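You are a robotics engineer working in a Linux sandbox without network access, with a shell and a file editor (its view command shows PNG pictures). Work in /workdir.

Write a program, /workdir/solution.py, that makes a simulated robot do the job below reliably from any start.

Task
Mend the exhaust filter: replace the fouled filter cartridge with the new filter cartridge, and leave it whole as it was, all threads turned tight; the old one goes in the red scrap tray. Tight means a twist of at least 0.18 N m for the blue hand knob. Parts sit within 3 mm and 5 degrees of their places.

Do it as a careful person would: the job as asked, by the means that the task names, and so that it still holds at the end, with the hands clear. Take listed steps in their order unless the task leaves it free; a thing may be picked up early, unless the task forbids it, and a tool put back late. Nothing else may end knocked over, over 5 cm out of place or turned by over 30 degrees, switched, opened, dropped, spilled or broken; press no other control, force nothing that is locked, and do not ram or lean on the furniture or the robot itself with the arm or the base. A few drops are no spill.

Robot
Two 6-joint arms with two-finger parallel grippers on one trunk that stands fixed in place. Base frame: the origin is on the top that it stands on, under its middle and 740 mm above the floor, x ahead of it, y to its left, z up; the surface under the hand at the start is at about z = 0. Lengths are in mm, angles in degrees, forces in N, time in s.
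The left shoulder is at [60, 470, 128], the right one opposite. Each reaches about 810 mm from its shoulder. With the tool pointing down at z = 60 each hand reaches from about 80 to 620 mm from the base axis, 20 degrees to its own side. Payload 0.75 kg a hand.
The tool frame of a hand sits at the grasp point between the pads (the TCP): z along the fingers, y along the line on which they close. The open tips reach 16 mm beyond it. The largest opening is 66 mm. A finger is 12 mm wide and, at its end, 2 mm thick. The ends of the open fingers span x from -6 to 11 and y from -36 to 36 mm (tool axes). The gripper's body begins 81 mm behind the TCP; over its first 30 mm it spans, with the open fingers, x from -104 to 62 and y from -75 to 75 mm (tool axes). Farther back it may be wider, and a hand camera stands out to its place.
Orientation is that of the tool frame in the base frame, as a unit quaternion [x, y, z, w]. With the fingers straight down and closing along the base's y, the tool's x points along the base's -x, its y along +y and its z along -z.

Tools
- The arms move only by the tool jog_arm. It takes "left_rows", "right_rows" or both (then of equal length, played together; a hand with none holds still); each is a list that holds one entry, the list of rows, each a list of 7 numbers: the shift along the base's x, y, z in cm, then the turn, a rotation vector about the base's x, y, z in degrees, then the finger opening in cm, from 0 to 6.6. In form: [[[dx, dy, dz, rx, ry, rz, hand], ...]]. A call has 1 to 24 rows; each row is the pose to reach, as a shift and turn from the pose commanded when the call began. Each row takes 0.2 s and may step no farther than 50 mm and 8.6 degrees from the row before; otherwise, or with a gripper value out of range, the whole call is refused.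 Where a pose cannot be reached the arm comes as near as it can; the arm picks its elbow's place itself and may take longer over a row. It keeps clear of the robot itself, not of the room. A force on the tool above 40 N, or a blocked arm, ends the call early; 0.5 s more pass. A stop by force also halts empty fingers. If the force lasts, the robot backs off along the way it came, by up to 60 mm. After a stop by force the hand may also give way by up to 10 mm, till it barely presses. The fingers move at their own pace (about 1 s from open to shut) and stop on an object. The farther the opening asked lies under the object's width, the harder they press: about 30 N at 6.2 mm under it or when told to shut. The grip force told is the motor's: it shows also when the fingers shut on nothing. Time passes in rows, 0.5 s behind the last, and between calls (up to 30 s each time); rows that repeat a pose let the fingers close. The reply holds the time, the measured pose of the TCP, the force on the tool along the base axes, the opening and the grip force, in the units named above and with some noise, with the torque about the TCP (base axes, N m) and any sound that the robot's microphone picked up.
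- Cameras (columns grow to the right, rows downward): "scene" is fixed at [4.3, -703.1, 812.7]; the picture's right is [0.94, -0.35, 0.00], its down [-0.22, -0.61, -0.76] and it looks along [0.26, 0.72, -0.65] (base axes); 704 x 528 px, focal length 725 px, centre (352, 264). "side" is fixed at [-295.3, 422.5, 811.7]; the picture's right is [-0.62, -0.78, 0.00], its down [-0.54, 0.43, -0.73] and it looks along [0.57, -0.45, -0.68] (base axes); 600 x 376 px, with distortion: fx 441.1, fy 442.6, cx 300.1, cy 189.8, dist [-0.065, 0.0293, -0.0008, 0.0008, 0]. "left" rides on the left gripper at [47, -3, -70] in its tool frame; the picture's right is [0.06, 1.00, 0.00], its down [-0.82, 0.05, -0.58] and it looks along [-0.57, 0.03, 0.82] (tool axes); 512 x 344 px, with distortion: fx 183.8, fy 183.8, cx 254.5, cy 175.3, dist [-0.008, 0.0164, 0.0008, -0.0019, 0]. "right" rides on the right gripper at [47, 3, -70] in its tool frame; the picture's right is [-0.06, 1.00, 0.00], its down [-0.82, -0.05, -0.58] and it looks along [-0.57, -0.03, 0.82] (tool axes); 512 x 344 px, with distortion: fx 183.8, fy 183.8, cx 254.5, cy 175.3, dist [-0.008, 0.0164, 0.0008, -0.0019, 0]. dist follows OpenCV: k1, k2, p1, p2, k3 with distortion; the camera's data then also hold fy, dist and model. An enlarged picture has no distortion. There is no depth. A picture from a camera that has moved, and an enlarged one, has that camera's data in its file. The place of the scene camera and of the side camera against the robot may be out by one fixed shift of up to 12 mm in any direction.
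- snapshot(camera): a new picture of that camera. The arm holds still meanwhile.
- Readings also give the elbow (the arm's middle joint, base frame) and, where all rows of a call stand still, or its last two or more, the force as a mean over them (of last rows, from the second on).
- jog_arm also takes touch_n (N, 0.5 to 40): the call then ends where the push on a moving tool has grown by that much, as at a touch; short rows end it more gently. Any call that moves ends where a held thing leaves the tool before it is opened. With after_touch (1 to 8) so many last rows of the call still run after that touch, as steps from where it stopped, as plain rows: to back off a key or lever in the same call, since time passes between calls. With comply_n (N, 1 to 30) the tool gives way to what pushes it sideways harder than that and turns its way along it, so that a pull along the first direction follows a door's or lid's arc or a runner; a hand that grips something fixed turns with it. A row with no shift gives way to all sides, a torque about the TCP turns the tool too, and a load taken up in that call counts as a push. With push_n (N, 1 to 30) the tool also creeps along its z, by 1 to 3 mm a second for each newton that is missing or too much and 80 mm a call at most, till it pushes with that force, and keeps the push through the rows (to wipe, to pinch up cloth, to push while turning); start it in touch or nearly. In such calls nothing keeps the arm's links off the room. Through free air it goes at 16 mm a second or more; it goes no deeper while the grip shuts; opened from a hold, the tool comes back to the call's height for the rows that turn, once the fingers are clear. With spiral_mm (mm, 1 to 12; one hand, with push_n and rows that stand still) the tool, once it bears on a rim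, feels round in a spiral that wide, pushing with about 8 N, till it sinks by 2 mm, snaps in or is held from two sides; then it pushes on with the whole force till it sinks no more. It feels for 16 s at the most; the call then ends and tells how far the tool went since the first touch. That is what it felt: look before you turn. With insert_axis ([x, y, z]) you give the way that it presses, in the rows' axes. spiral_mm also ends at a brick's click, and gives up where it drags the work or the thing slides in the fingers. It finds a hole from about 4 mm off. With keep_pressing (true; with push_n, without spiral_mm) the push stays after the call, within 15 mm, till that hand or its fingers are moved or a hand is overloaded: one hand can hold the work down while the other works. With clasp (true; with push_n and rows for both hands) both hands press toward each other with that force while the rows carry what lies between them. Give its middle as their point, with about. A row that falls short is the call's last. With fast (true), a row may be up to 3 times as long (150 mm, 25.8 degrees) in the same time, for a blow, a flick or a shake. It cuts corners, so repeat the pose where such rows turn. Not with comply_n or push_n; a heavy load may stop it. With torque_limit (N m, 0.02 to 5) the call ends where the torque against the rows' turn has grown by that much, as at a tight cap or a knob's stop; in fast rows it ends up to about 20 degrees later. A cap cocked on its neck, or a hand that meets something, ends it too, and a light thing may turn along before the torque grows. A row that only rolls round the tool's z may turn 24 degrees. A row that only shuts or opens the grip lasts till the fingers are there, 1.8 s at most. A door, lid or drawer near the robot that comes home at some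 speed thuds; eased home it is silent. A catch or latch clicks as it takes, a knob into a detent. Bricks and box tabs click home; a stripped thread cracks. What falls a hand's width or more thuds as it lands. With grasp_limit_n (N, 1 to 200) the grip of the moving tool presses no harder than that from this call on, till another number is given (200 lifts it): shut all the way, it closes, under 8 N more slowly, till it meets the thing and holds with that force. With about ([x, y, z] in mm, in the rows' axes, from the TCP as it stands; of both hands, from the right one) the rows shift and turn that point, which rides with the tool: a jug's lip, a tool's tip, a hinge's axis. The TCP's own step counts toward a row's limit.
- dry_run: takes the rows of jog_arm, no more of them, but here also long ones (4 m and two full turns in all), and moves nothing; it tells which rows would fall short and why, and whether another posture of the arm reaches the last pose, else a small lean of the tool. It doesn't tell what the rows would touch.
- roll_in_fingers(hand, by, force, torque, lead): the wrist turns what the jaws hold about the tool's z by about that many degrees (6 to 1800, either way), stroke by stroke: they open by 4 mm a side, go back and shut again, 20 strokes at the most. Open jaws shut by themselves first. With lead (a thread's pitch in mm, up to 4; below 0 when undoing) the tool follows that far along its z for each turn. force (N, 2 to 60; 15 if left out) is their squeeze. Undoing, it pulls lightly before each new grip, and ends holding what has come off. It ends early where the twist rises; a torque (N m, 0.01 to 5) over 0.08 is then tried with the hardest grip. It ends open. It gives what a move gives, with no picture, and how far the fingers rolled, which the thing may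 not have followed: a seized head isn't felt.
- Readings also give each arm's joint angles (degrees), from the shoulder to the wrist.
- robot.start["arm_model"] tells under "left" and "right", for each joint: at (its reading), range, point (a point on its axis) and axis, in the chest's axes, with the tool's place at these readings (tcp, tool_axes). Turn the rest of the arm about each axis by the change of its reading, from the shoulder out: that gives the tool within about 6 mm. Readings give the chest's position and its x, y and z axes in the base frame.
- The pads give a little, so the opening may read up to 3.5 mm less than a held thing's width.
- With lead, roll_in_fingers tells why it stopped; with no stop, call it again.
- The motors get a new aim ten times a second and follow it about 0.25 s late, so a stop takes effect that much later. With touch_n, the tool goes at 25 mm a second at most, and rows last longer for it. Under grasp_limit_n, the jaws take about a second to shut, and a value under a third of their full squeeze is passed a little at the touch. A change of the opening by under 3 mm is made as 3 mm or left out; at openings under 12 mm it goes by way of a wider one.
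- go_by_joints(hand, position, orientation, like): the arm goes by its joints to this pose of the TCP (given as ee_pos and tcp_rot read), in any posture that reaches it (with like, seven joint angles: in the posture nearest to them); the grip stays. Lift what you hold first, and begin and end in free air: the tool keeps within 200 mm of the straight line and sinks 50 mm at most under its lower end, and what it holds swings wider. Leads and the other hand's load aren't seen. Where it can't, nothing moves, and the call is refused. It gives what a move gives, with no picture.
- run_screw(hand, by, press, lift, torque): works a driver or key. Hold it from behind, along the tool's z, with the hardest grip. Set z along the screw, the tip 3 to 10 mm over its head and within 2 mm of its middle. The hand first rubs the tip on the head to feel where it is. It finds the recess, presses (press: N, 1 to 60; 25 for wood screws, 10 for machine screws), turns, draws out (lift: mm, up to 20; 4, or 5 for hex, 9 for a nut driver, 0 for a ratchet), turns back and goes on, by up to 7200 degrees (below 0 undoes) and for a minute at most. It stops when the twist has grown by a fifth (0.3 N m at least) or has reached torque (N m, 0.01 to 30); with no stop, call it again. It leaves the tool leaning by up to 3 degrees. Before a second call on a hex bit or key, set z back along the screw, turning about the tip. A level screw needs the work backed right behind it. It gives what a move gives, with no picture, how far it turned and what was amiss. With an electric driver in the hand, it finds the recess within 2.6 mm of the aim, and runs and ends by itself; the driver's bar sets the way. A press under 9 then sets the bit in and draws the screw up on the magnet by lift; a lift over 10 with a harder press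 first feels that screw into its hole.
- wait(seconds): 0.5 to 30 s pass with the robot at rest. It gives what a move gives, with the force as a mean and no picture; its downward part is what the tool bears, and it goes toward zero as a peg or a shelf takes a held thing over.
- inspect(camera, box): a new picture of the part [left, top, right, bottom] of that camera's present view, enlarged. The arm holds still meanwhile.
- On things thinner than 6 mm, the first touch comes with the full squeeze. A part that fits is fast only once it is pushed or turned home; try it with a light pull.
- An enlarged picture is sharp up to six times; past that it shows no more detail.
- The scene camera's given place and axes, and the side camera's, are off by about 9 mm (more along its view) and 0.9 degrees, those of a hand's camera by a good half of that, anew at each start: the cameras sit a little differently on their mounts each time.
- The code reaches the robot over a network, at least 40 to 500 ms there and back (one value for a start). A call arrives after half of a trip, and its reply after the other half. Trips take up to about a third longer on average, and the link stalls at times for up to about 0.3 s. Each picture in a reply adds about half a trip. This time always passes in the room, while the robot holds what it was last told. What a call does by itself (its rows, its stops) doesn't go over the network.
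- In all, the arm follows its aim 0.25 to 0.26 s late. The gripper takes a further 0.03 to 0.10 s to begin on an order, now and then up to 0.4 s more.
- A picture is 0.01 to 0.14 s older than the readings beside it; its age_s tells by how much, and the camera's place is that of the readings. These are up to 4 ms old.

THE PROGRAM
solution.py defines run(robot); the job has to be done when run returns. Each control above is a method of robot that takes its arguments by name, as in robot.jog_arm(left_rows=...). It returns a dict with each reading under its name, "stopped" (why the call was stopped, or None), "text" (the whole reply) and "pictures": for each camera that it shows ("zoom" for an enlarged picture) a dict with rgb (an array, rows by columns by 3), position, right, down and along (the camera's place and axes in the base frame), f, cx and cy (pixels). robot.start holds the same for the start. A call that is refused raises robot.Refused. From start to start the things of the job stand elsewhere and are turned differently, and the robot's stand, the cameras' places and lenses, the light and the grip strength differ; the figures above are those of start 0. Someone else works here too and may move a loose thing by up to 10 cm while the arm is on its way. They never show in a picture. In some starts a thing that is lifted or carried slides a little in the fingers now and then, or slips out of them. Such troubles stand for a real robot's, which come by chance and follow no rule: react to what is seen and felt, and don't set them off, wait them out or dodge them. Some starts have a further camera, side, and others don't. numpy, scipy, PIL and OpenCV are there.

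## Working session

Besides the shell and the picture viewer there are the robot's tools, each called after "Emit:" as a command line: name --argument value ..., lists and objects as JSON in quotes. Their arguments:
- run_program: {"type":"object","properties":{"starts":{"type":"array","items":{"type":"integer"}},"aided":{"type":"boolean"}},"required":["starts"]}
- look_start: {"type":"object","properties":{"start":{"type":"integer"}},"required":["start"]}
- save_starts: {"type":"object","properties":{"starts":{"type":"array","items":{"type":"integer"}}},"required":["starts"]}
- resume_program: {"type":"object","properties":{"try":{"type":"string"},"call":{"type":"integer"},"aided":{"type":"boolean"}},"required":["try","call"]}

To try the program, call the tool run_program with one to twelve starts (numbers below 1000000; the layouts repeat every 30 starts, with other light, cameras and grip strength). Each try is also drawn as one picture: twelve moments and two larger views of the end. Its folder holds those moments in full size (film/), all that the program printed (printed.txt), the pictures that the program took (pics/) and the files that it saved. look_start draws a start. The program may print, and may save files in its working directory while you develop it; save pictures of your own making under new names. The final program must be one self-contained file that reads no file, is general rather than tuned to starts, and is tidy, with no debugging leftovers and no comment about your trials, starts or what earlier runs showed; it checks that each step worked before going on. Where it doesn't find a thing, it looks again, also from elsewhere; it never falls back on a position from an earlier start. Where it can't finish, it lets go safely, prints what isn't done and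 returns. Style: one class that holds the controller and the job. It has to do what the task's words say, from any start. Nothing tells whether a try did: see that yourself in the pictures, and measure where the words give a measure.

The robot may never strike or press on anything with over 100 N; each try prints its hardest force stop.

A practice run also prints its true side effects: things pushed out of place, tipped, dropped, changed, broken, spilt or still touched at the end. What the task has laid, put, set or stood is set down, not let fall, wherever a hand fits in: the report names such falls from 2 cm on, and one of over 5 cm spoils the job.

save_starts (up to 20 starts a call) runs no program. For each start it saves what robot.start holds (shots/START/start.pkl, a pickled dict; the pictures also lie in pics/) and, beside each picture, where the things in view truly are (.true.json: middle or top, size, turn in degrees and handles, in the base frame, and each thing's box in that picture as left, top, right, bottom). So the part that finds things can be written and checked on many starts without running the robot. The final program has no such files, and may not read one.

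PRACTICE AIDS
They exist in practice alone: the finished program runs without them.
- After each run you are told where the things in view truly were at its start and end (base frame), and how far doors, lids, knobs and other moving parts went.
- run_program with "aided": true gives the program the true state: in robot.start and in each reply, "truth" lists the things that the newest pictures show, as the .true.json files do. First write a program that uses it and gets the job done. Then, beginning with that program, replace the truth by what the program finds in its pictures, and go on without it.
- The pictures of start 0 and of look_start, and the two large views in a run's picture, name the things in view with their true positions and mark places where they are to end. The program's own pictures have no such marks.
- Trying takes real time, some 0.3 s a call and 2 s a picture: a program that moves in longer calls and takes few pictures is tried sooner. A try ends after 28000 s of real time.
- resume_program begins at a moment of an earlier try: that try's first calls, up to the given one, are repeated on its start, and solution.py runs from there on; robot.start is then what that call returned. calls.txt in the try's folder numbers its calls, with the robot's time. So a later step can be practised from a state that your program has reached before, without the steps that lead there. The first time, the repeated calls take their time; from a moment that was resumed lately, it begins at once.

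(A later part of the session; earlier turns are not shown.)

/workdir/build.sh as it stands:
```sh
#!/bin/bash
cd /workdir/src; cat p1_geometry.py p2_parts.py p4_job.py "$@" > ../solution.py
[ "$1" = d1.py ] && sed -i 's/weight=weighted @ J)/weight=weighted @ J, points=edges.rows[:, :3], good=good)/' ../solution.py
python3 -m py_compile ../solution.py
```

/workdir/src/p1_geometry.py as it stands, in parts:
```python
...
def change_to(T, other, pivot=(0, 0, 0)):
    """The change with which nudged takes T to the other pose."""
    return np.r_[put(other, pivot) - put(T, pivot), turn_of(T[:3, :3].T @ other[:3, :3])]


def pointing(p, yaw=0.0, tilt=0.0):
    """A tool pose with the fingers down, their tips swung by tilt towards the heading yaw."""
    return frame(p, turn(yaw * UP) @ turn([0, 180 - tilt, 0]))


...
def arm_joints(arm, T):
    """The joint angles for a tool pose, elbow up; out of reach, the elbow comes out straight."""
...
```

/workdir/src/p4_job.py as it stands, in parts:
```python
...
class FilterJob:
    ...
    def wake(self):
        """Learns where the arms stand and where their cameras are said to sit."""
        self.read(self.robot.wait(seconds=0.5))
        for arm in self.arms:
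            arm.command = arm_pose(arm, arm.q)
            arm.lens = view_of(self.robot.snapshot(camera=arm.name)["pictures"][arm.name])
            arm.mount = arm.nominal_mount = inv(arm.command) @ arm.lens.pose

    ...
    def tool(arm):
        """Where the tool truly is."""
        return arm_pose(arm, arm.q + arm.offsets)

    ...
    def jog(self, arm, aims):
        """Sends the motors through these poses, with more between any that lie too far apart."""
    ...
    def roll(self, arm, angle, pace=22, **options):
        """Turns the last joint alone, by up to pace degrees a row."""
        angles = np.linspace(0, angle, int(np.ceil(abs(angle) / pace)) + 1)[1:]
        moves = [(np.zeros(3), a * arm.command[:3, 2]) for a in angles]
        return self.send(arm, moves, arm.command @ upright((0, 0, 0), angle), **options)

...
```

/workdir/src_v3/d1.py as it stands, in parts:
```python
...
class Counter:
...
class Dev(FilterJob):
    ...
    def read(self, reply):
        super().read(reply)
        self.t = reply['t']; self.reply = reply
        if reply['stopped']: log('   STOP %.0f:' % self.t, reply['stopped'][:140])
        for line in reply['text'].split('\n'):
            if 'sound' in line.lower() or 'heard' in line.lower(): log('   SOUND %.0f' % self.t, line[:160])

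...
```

```bash
cd /workdir; cat > src/r6.py <<'E'


def run(robot):
    j = Dev(Counter(robot)); j.wake()
    def spin(arm):
        for a in (-arm.q[5] - 160, 80, 80, 80, 80, -160, -160, 160):
            j.roll(arm, a); print('   lead', (arm_joints(arm, arm.command) - arm.q).round(2), 'q', arm.q.round(2))
    for arm in j.arms:
        print(arm.name, 'unsynced', arm.q); spin(arm)
        p = j.tool(arm)[:3, 3] * (1, 1, 0) + (0, 20 * arm.side, 305)
        r = robot.go_by_joints(hand=arm.name, position=p.tolist(), orientation=[0, 1, 0, 0], like=j.reply[arm.name + '_joint angles'])
        print(r['text'][:100].split('\n')[0], r['t'], r['stopped']); j.read(r)
        arm.command = pointing(p)
        print('synced', change_to(arm.command, j.tool(arm)), (arm_joints(arm, arm.command) - arm.q).round(2))
        for i in range(2):
            j.jog(arm, [arm.command] * 3); print('still', change_to(arm.command, j.tool(arm)))
        spin(arm)
E
./build.sh d1.py r6.py
```

```text
(no output)
```

Emit:
run_program --starts '[86]'

```text
start 86: the program ran to its end; ended at 67 s after 41 calls; force stops 0; side effects: none; picture: runs/034_start86/film.png
truly, at the start (base frame, mm): new filter cartridge middle [280.0, -105.0, 37.0], turned -19.0 degrees; steel filter dome middle [285.0, -20.0, 92.0], turned -90.0 degrees; blue hand knob middle [285.0, -20.0, 150.0], turned -90.0 degrees; scrap top [305.0, 265.0, 4.0], turned -90.0 degrees; filter leaflet middle [509.0, -105.0, 133.0], turned -84.0 degrees; red scrap tray middle [305.0, 265.0, 18.0], turned -90.0 degrees
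truly, at the end (base frame, mm): new filter cartridge middle [280.0, -105.0, 37.0], turned -19.0 degrees; steel filter dome middle [285.0, -20.0, 92.0], turned -90.0 degrees; blue hand knob middle [285.0, -20.0, 150.0], turned -90.0 degrees; scrap top [305.0, 265.0, 4.0], turned -90.0 degrees; filter leaflet middle [509.0, -105.0, 133.0], turned -84.0 degrees; red scrap tray middle [305.0, 265.0, 18.0], turned -90.0 degrees
0.04 -1.37 -0.22  0.13  0.18 -0.5 ] q [ -58.38   18.74   56.42   -0.13  106.25 -159.86]
   lead [ 0.01 -1.32 -0.21 -0.09 -0.03  0.42] q [-58.43  18.69  56.41   0.09 106.46 -80.78]
   lead [-0.02 -1.26 -0.29  0.03  0.11  0.41] q [-58.4   18.63  56.49  -0.03 106.32  -0.76]
   lead [-0.07 -1.19 -0.42 -0.07 -0.01  0.43] q [-58.35  18.56  56.62   0.07 106.44  79.22]
   lead [-0.09 -1.23 -0.34  0.02  0.11  0.28] q [-58.33  18.6   56.54  -0.02 106.32 159.37]
   lead [-0.04 -1.16 -0.4   0.03 -0.13 -0.38] q [-58.38  18.53  56.6   -0.03 106.56   0.02]
   lead [-0.01 -1.17 -0.33 -0.05 -0.1  -0.26] q [ -58.41   18.54   56.53    0.05  106.53 -160.09]
   lead [-0.05 -1.09 -0.43  0.14 -0.11  0.57] q [-58.37  18.46  56.64  -0.14 106.54  -0.93]
right unsynced [ 61.01  38.29  23.09  -0.17 119.59  60.7 ]
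   lead [-0.1  -3.58  6.62  0.87 -4.99  0.2 ] q [  61.01   41.94   16.37   -0.86  124.56 -160.21]
   lead [ 0.11 -3.95  5.81 -0.8  -4.43  0.19] q [ 60.79  42.31  17.18   0.81 124.01 -80.2 ]
   lead [ 0.11 -1.63  1.62 -1.16 -1.26  0.21] q [ 60.79  39.99  21.37   1.17 120.84  -0.22]
   lead [-0.11 -1.15  0.42  0.51 -0.26  0.32] q [ 61.02  39.51  22.57  -0.5  119.84  79.66]
   lead [-0.36 -1.43  2.89  1.33 -2.43  0.64] q [ 61.27  39.79  20.1   -1.32 122.   159.34]
   lead [ 0.15 -0.77  1.14 -1.07 -1.02 -0.8 ] q [ 60.76  39.13  21.85   1.08 120.6    0.78]
   lead [-0.22 -3.46  6.02  0.86 -4.67 -0.29] q [  61.13   41.82   16.97   -0.85  124.25 -159.72]
   lead [ 0.2  -1.72  1.29 -1.23 -0.94 -0.09] q [ 60.71  40.08  21.7    1.24 120.52   0.08]
t: 49.8 49.8 None
synced [  1.6    4.7  -14.3    1.83   0.92  -0.46] [-0.18 -1.85 -0.03  0.14 -0.16  0.33]
still [  1.6    4.6  -14.3    1.83   0.92  -0.34]
still [  1.6    4.4  -14.2    1.83   0.92  -0.34]
   lead [-0.1  -1.74 -0.04  0.   -0.17 -0.16] q [  60.01   33.05   36.12   -0.    112.79 -159.61]
   lead [-0.13 -1.49 -0.34  0.12 -0.13  0.25] q [ 60.04  32.79  36.42  -0.12 112.74 -80.02]
   lead [-0.1  -1.47 -0.31  0.16 -0.03  0.44] q [ 60.01  32.77  36.39  -0.16 112.65  -0.21]
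   lead [-0.15 -1.39 -0.72  0.17  0.34  0.31] q [ 60.06  32.69  36.8   -0.17 112.28  79.92]
   lead [-0.1  -1.42 -0.57  0.06  0.14  0.26] q [ 60.01  32.72  36.65  -0.06 112.48 159.97]
   lead [-0.1  -1.18 -0.96 -0.03  0.29 -0.71] q [ 60.01  32.48  37.04   0.03 112.33   0.94]
   lead [-0.02 -1.36 -0.46  0.   -0.13 -0.3 ] q [  59.93   32.67   36.54   -0.    112.75 -159.47]
   lead [-0.05 -1.19 -0.62  0.23  0.11  0.51] q [ 59.96  32.5   36.7   -0.23 112.51  -0.28]
```

```bash
cd /workdir; ls; ls src; wc -l src/*.py; cat build.sh; cat src/r6.py; cat src/r1.py
```

```text
L
__pycache__
build.sh
dev
pics
runs
shots
solution.py
src
src_v1
src_v2
src_v3
start0
tab.py
v
d1.py
p1_geometry.py
p2_parts.py
p4_job.py
p5_run.py
r1.py
r2.py
r3.py
r4.py
r5.py
r6.py
t1.py
t2.py
  138 src/d1.py
  429 src/p1_geometry.py
  152 src/p2_parts.py
  968 src/p4_job.py
    4 src/p5_run.py
    9 src/r1.py
   28 src/r2.py
   37 src/r3.py
   50 src/r4.py
   24 src/r5.py
   17 src/r6.py
   87 src/t1.py
   86 src/t2.py
 2029 total
#!/bin/bash
cd /workdir/src; cat p1_geometry.py p2_parts.py p4_job.py "$@" > ../solution.py
[ "$1" = d1.py ] && sed -i 's/weight=weighted @ J)/weight=weighted @ J, points=edges.rows[:, :3], good=good)/' ../solution.py
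python3 -m py_compile ../solution.py


def run(robot):
    j = Dev(Counter(robot)); j.wake()
    def spin(arm):
        for a in (-arm.q[5] - 160, 80, 80, 80, 80, -160, -160, 160):
            j.roll(arm, a); print('   lead', (arm_joints(arm, arm.command) - arm.q).round(2), 'q', arm.q.round(2))
    for arm in j.arms:
        print(arm.name, 'unsynced', arm.q); spin(arm)
        p = j.tool(arm)[:3, 3] * (1, 1, 0) + (0, 20 * arm.side, 305)
        r = robot.go_by_joints(hand=arm.name, position=p.tolist(), orientation=[0, 1, 0, 0], like=j.reply[arm.name + '_joint angles'])
        print(r['text'][:100].split('\n')[0], r['t'], r['stopped']); j.read(r)
        arm.command = pointing(p)
        print('synced', change_to(arm.command, j.tool(arm)), (arm_joints(arm, arm.command) - arm.q).round(2))
        for i in range(2):
            j.jog(arm, [arm.command] * 3); print('still', change_to(arm.command, j.tool(arm)))
        spin(arm)


def run(robot):
    j = Dev(Counter(robot))
    try:
        j.work()
    except Exception as e:
        import traceback; traceback.print_exc(file=LOG); print('FAILED', repr(e))
    j.dump('end')
```

```bash
cd /workdir; cat src/p1_geometry.py
```

```text
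"""Replaces the cartridge of an exhaust filter with a two-armed robot.

Lengths are in mm and angles in degrees. A pose is a 4 x 4 matrix; a part's own frame has its
origin in the middle of its foot and z along its axis.
"""
from contextlib import suppress
from itertools import product
from types import SimpleNamespace as Record

import cv2
import numpy as np
from numpy.linalg import inv, norm
from scipy import ndimage
from scipy.optimize import least_squares
from scipy.spatial.transform import Rotation

UP = np.array([0.0, 0.0, 1.0])


# ------------------------------------------------------------------ poses

def unit(v):
    return np.asarray(v, float) / norm(v, axis=-1, keepdims=True)


def wrap(angle, period=360.0):
    return (angle + period / 2) % period - period / 2


def turn(rotvec):
    return Rotation.from_rotvec(np.array(rotvec, float), degrees=True).as_matrix()


def turn_of(R):
    return Rotation.from_matrix(R).as_rotvec(degrees=True)


def frame(p=(0, 0, 0), R=np.eye(3)):
    T = np.eye(4)
    T[:3, :3], T[:3, 3] = R, p
    return T


def upright(p, yaw=0.0):
    return frame(p, turn(yaw * UP))


def raised(T, height):
    return frame(height * UP) @ T


def put(T, points):
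    return np.asarray(points, float) @ T[:3, :3].T + T[:3, 3]


def yaw_of(T):
    return np.degrees(np.arctan2(T[1, 0] - T[0, 1], T[0, 0] + T[1, 1]))


def lean_of(T):
    return np.degrees(np.arccos(np.clip(T[2, 2], -1, 1)))


def stands(T):
    return lean_of(T) < 20


def lies(T):
    return 20 <= lean_of(T) <= 160


def heading_of(T):
    """The direction towards which the pose's z leans."""
    return np.degrees(np.arctan2(T[1, 2], T[0, 2]))


def spun(T, yaw):
    """T turned about the vertical through its origin."""
    return frame(T[:3, 3], turn(yaw * UP) @ T[:3, :3])


def nudged(T, change, pivot=(0, 0, 0)):
    """T shifted by change[:3] and turned by change[3:] about its own axes through its point pivot."""
    R = turn(change[3:])
    return frame(change[:3]) @ T @ frame(pivot - R @ pivot, R)


def change_to(T, other, pivot=(0, 0, 0)):
    """The change with which nudged takes T to the other pose."""
    return np.r_[put(other, pivot) - put(T, pivot), turn_of(T[:3, :3].T @ other[:3, :3])]


def pointing(p, yaw=0.0, tilt=0.0):
    """A tool pose with the fingers down, their tips swung by tilt towards the heading yaw."""
    return frame(p, turn(yaw * UP) @ turn([0, 180 - tilt, 0]))


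# ------------------------------------------------------------------ arms

def arm_pose(arm, q):
    """The tool pose at these joint angles: waist, shoulder, elbow, forearm roll, wrist, roll."""
    upper = Rotation.from_euler("ZY", q[:2], degrees=True).as_matrix()
    fore = upper @ turn([0, q[2], 0])
    hand = fore @ Rotation.from_euler("ZYZ", q[3:], degrees=True).as_matrix()
    return frame(arm.shoulder + arm.links @ [upper[:, 2], fore[:, 2], hand[:, 2]], hand)


def arm_joints(arm, T):
    """The joint angles for a tool pose, elbow up; out of reach, the elbow comes out straight."""
    upper, fore, hand = arm.links
    x, y, z = wrist = T[:3, 3] - hand * T[:3, 2] - arm.shoulder
    bend = np.arccos(np.clip((wrist @ wrist - upper ** 2 - fore ** 2) / (2 * upper * fore), -1, 1))
    lean = np.arctan2(np.hypot(x, y), z) - np.arctan2(fore * np.sin(bend), upper + fore * np.cos(bend))
    waist = np.arctan2(y, x)
    rest = Rotation.from_euler("ZY", [waist, lean + bend]).inv() * Rotation.from_matrix(T[:3, :3])
    return np.degrees([waist, lean, bend, *rest.as_euler("ZYZ")])


def reach_margin(arm, T):
    """By how many degrees the joints keep inside the range in which the arm is steady."""
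    q = arm_joints(arm, T)
    return min(*(q - [-170, -60, 22, -120, 20, -168]), *([170, 90, 140, 120, 122, 168] - q))


def wrist_line(arm, T):
    """Points along the middle of the wrist and of the outer forearm."""
    q = arm_joints(arm, T)
    fore = Rotation.from_euler("ZY", [q[0], q[1] + q[2]], degrees=True).apply(UP)
    wrist = put(T, -arm.links[2] * UP)
    return wrist - np.array([*(T[:3, 2] * d for d in (-80, -40, 0)), *(fore * d for d in (40, 80, 120))])


def tilt_cost(tilt):
    return abs(tilt) / 2 + tilt ** 2 / 60


def eased(length):
    """Shares of a way that is this many full steps long, starting and ending gently."""
    steps = [0.35, 0.7, *[1] * int(np.ceil(length - 2.3)), 0.7, 0.4, 0.15] if length > 1 else \
        [0.6, 0.3, 0.1] if length > 0.3 else [1]
    return np.cumsum(steps) / np.sum(steps)


# ------------------------------------------------------------------ pictures

ANY, BRIGHT = np.zeros(3), np.full(3, 1 / 3)
BLUE, RED, BROWN = np.array([[-0.8, -0.2, 1.0], [1.0, -0.7, -0.3], [1.0, 0.0, -1.0]])


def view_of(picture):
    """A picture with its lens and the pose of its camera."""
    axes = np.column_stack([picture["right"], picture["down"], picture["along"]])
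    return Record(rgb=np.asarray(picture["rgb"], np.float32), size=np.array(picture["rgb"].shape[1::-1]),
                  f=np.array([picture["f"], picture.get("fy", picture["f"])], float),
                  centre=np.array([picture["cx"], picture["cy"]], float) - 0.5,
                  dist=np.array(picture.get("dist", [0] * 5), float),
                  pose=frame(picture["position"], Rotation.from_matrix(axes).as_matrix()),
                  clear=np.ones(picture["rgb"].shape[:2], np.uint8))


def project(view, points):
    q = (np.asarray(points, float) - view.pose[:3, 3]) @ view.pose[:3, :3]
    x, y = (np.clip(q[..., i] / np.maximum(q[..., 2], 1e-3), -3, 3) for i in range(2))
    k1, k2, p1, p2, k3 = view.dist
    r2 = x * x + y * y
    gain = 1 + r2 * (k1 + r2 * (k2 + r2 * k3))
    return np.stack([x * gain + 2 * p1 * x * y + p2 * (r2 + 2 * x * x),
                     y * gain + p1 * (r2 + 2 * y * y) + 2 * p2 * x * y], -1) * view.f + view.centre


def point_at(view, pixel, height):
    """The point at this height that the pixel shows."""
    flat = cv2.undistortPoints(((pixel - view.centre) / view.f).reshape(1, 1, 2), np.eye(3), view.dist)
    ray = view.pose[:3, :3] @ np.append(flat, 1)
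    return view.pose[:3, 3] + ray * (height - view.pose[2, 3]) / min(ray[2], -0.05)


def scale_at(view, point):
    """Pixels to the millimetre at this point."""
    return view.f[0] / max((point - view.pose[:3, 3]) @ view.pose[:3, 2], 1.0)


def inside(view, pixels, margin=0):
    return np.all((pixels >= margin) & (pixels <= view.size - 1 - margin), axis=-1)


def sample(view, pixels):
    at = [pixels[..., 1], pixels[..., 0]]
    return np.stack([ndimage.map_coordinates(view.rgb[..., c], at, order=1, mode="nearest")
                     for c in range(3)], -1)


def tint(rgb, colour):
    """How strongly pixels lean to this colour, whatever their brightness."""
    return rgb @ colour / (rgb.mean(-1) + 15)


def blank(view, corners):
    """Marks the part of the picture that the solid with these corners covers."""
    cv2.fillConvexPoly(view.clear, cv2.convexHull(np.rint(project(view, corners)).astype(np.int32)), 0)


def visible(view, points, others=()):
    """Which points are in the picture and not behind the fingers or the other (shape, pose) pairs."""
    pixels = project(view, points)
    column, row = np.moveaxis(np.clip(np.rint(pixels).astype(int), 0, view.size - 1), -1, 0)
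    seen = inside(view, pixels, 3) & (view.clear[row, column] > 0)
    for shape, pose in others:
        seen &= ~hidden(shape, put(inv(pose), points), put(inv(pose), view.pose[:3, 3]), 1.5)
    return seen


# ------------------------------------------------------------------ shapes
# An edge is a row of 12: point, tangent, outward direction, and the colour that drops going outward.
# A body is a turned solid, given by rows of (z, radius, depth of its lobes) from the foot up.

LOBES = 7


def edges_of(points, tangents, outward, colour):
    return np.hstack(np.broadcast_arrays(points, tangents, outward, colour))


def line(a, b, count, outward, colour):
    return edges_of(np.linspace(a, b, count), unit(np.subtract(b, a)), np.array(outward), colour)


def circle(radius, z, count, colour):
    a = np.linspace(0, 2 * np.pi, count, endpoint=False)
    radial = np.c_[np.cos(a), np.sin(a), 0 * a]
    return edges_of(radial * radius + z * UP, np.cross(UP, radial), radial, colour)


def shape_of(body, colour=ANY, marks=(), leans=(0,)):
    """A body, the colour of its outline, further edges that go with it, and the leans at which it can rest."""
    body = np.array([(*row, 0)[:3] for row in body], float)
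    return Record(body=body, colour=colour, marks=np.vstack([np.zeros((0, 12)), *marks]), leans=leans,
                  length=body[-1, 0], middle=body[[0, -1], 0].mean() * UP)


def surround(shape, pose, margin):
    """Points all round the shape at this pose, with this many mm to spare."""
    rings = [circle(radius + margin, z, 12, ANY)[:, :3] for z, radius, _ in shape.body]
    return put(pose, np.vstack([*rings, shape.marks[:, :3] + margin * shape.marks[:, 6:9]]))


def lowest(shape, pose):
    return surround(shape, pose, 0)[:, 2].min()


def resting(shape, spot, R):
    """The pose at which the shape, turned by R, rests with its middle over the spot."""
    return frame(spot - R @ shape.middle * (1, 1, 0) - lowest(shape, frame(R=R)) * UP, R)


def rests(shape, spot, lean, headings):
    """The poses at which the shape rests over the spot, leaning towards each of the headings."""
    return [resting(shape, spot, turn(heading * UP) @ turn([0, lean, 0]))
            for heading in (headings if lean % 180 else [0])]


def laid(shape, grip, spot, lean):
    """A held shape at rest over the spot, leaning about the line on which the fingers close, hand uppermost."""
    hinge = unit(grip[1, :3] * (1, 1, 0))
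    return min((resting(shape, spot, turn(side * lean * hinge)) for side in (-1, 1)),
               key=lambda pose: (pose @ inv(grip))[2, 2])


def turned(shape, poses):
    """The poses, and for a lobed shape also its other turns about its axis."""
    yaws = np.arange(0, 360 / LOBES, 10.3) if shape.body[:, 2].any() else [0]
    return [pose @ upright((0, 0, 0), yaw) for pose in poses for yaw in yaws]


def lobed(radius, depth, angle):
    return radius - depth * (1 - np.cos(LOBES * angle)) / 2


def hidden(shape, points, eye, margin=-0.35):
    """Which points the shape's body, grown by the margin, hides from the eye."""
    heights = shape.body[:, 0]
    z = np.unique(np.r_[heights, np.arange(heights[0], heights[-1], 2.0)])
    rise = eye[2] - points[:, 2:]
    share = (z - points[:, 2:]) / np.where(np.abs(rise) < 1e-6, 1e-6, rise)
    x, y = (points[:, i, None] + share * (eye[i] - points[:, i, None]) for i in range(2))
    radius, depth = (np.interp(z, heights, shape.body[:, i]) for i in (1, 2))
    within = np.hypot(x, y) < lobed(radius, depth, np.arctan2(y, x)) + margin
    return np.any(within & (share > 0.002) & (share < 1), axis=1)


def outline(shape, eye):
    """The edges along which the body's surface turns away from the eye."""
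    count = LOBES * int(np.clip(shape.body[:, 1].max(), 4, 16))
    a = np.linspace(0, 2 * np.pi, count, endpoint=False)
    z, radius, depth = (shape.body[:, i, None] for i in range(3))

    def surface(angle):
        r = lobed(radius, depth, angle)
        return np.stack([r * np.cos(angle), r * np.sin(angle), z + 0 * angle], -1)

    rings, along = surface(a), unit(surface(a + 1e-3) - surface(a - 1e-3))
    sides = unit(np.cross(along[:-1] + along[1:], np.diff(rings, axis=0)))
    top = np.broadcast_to(UP, (1, count, 3))
    faces = np.concatenate([-top, sides, top])
    facing = np.sum(faces * (eye - np.concatenate([rings[:1], rings])), -1)
    rim = (facing[:-1] > 0) != (facing[1:] > 0)
    edges = [edges_of(rings[rim], along[rim], (faces[:-1] + faces[1:])[rim], shape.colour)]
    for i, k in zip(*np.nonzero((facing[1:-1] > 0) != np.roll(facing[1:-1] > 0, -1, axis=1))):
        n = (k + 1) % count
        share = facing[i + 1, k] / (facing[i + 1, k] - facing[i + 1, n])
        low, high = (rings[j, k] + share * (rings[j, n] - rings[j, k]) for j in (i, i + 1))
        if norm(high - low) > 6:
            edges.append(line(low, high, int(norm(high - low) / 3), sides[i, k], shape.colour))
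    return np.vstack(edges)


# ------------------------------------------------------------------ fitting shapes to pictures

def edges_in(view, shape, pose, others):
    """The shape's edges that show in the picture: their rows, pixels and outward normals there,
    a choice of them that is evenly spaced, and the share of the shape that they make up."""
    eye = put(inv(pose), view.pose[:3, 3])
    rows = np.vstack([shape.marks, outline(shape, eye)])
    rows = rows[~hidden(shape, rows[:, :3], eye)]
    at, ahead, out = (project(view, put(pose, rows[:, :3] + 0.01 * d)) for d in (0, rows[:, 3:6], rows[:, 6:9]))
    across = unit(ahead - at + 1e-12)[:, ::-1] * [1, -1]
    across *= np.where(np.sum(across * (out - at), -1) < 0, -1, 1)[:, None]
    tiles = np.rint(at / (2.5 * scale_at(view, put(pose, shape.middle)))) @ [1, 1e4]
    even = np.isin(np.arange(len(rows)), np.unique(tiles, return_index=True)[1])
    seen = visible(view, put(pose, rows[:, :3]), others)
    return Record(rows=rows[seen], at=at[seen], across=across[seen], even=even[seen],
                  shown=seen[even].sum() / max(1, even.sum()))


def contrast(drop, colours):
    """How much of its edge's colour a drop in red, green and blue holds; any change counts for ANY."""
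    return np.where(colours.any(-1), np.maximum(np.sum(drop * colours, -1), 0), np.sqrt(np.mean(drop ** 2, -1)))


def search(view, shape, poses, span, others=()):
    """Slides the shape over the picture by up to span mm from each pose; the outcomes, best first."""
    scale = scale_at(view, put(poses[len(poses) // 2], shape.middle))
    stride = max(1, int(scale * max(0.7, span / 24)))
    blurred = cv2.GaussianBlur(view.rgb, (0, 0), 0.5 + 0.6 * stride)
    floor = 0.012 * blurred.mean(-1, keepdims=True) + 0.8
    slopes = np.stack([cv2.Sobel(blurred, cv2.CV_32F, *d) / 8 / floor for d in ((1, 0), (0, 1))], -2)
    outcomes = []
    for pose in poses:
        edges = edges_in(view, shape, pose, others)
        if len(edges.at) < 30:
            continue
        middle = put(pose, shape.middle)
        count = int(span * scale_at(view, middle) / stride) + 1
        shifts = stride * np.mgrid[-count:count + 1, -count:count + 1].reshape(2, -1).T
        chosen = np.flatnonzero(edges.even)
        chosen = chosen[::1 + len(chosen) // 110]
        column, row = (np.clip(np.rint(edges.at[chosen, i, None]).astype(int) + shifts[:, i], 0, view.size[i] - 1)
                       for i in range(2))
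        axes = np.stack([-edges.across[chosen], edges.across[chosen, ::-1] * [1, -1]], 1).astype(np.float32)
        drops, colours = axes[:, None] @ slopes[row, column], edges.rows[chosen, None, 9:].astype(np.float32)
        crossing = contrast(drops[:, :, 0], colours)
        skew = np.maximum(contrast(drops[:, :, 1], colours), contrast(-drops[:, :, 1], colours))
        score = np.mean((crossing - skew) / (crossing + skew + 1), axis=0) * min(1, edges.shown / 0.8)
        moved = point_at(view, project(view, middle) + shifts[score.argmax()], middle[2])
        outcomes.append(Record(score=score.max(), pose=frame(moved - middle) @ pose))
    return sorted(outcomes, key=lambda outcome: -outcome.score)


def nearest_steps(view, edges, reach):
    """For each edge point, how far along its normal the picture shows that edge, and how surely."""
    at, across = edges.at, edges.across
    blur = min(1.6, 0.6 + reach / 8)
    offsets = np.arange(-np.ceil(reach + 2 * blur + 1), np.ceil(reach + 2 * blur + 1) + 0.1, 0.5)
    grid = at[:, None] + offsets[:, None] * across[:, None]
    strip = sum(sample(view, grid + s * across[:, None, ::-1] * [1, -1]) for s in (-1.2, 0, 1.2)) / 3
    drop = -2 * ndimage.gaussian_filter1d(strip, 2 * blur, axis=1, order=1, mode="nearest")
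    strength = contrast(drop, edges.rows[:, None, 9:]) / (0.012 * ndimage.gaussian_filter1d(strip.mean(-1), 4) + 0.8)
    inner = strength[:, 1:-1]
    peaks = (inner >= strength[:, :-2]) & (inner > strength[:, 2:]) & (np.abs(offsets[1:-1]) <= reach)
    k = 1 + np.argmax(peaks * np.sqrt(inner) * np.exp(-0.7 * (offsets[1:-1] / reach) ** 2), axis=1)
    low, top, high = (strength[np.arange(len(k)), k + d] for d in (-1, 0, 1))
    found = offsets[k] + 0.25 * np.clip((low - high) / np.minimum(low - 2 * top + high, -1e-6), -1, 1)
    return found, np.clip(top - 0.6, 0, 2) / 2 * peaks.any(1)


def fit(view, shape, prior, spread, others=()):
    """The pose near the prior at which the shape's edges meet the picture's.

    spread is how far the prior may be out, as a change for nudged. The result holds the pose, the
    share of the shape that is in view, the share of that which the picture bears out, and the
    weight of what the picture alone tells.
    """
    x = np.zeros(6)
    stiffness = np.diag(1 / np.square(spread, dtype=float))

    def placed(change):
        return nudged(prior, change, shape.middle)

    def depths(change):
        return np.sum(project(view, put(placed(change), edges.rows[:, :3])) * edges.across, -1)

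    for millimetres in (3, 2, 1.2, 0.8, 0.6):
        edges = edges_in(view, shape, placed(x), others)
        if len(edges.at) < 20:
            return Record(pose=prior, support=0.0, shown=0.0)
        reach = max(2.0, millimetres * scale_at(view, put(placed(x), shape.middle)))
        found, trust = nearest_steps(view, edges, reach)
        miss = -found
        J = np.column_stack([depths(x + 0.01 * d) - depths(x) for d in np.eye(6)]) / 0.01
        for width in np.geomspace(reach / 1.5, max(0.6, reach / 4), 5):
            weighted = J.T * 0.5 * trust / (1 + (miss / width) ** 2) ** 2
            step = np.linalg.solve(weighted @ J + stiffness, weighted @ miss + stiffness @ x)
            x, miss = x - step, miss - J @ step
    good = (np.abs(miss) < max(1.0, 0.5 * reach)) & (trust > 0.15)
    return Record(pose=placed(x), support=good[edges.even].mean(), shown=edges.shown, weight=weighted @ J)


def match(view, shape, priors, span, spread, others=()):
    """Searches for the shape within span mm of the priors and fits it; the best of up to three fits."""
    best = Record(pose=priors[0], support=0.0, shown=0.0)
    finds = search(view, shape, priors, span, others)
    if span > 18 and finds:
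        finds = search(view, shape, [found.pose for found in finds[:6]], 12, others)
    for found in finds[:3]:
        seen = fit(view, shape, found.pose, spread, others)
        best = seen if seen.support > best.support else best
        if best.support > 0.78:
            break
    return best
```

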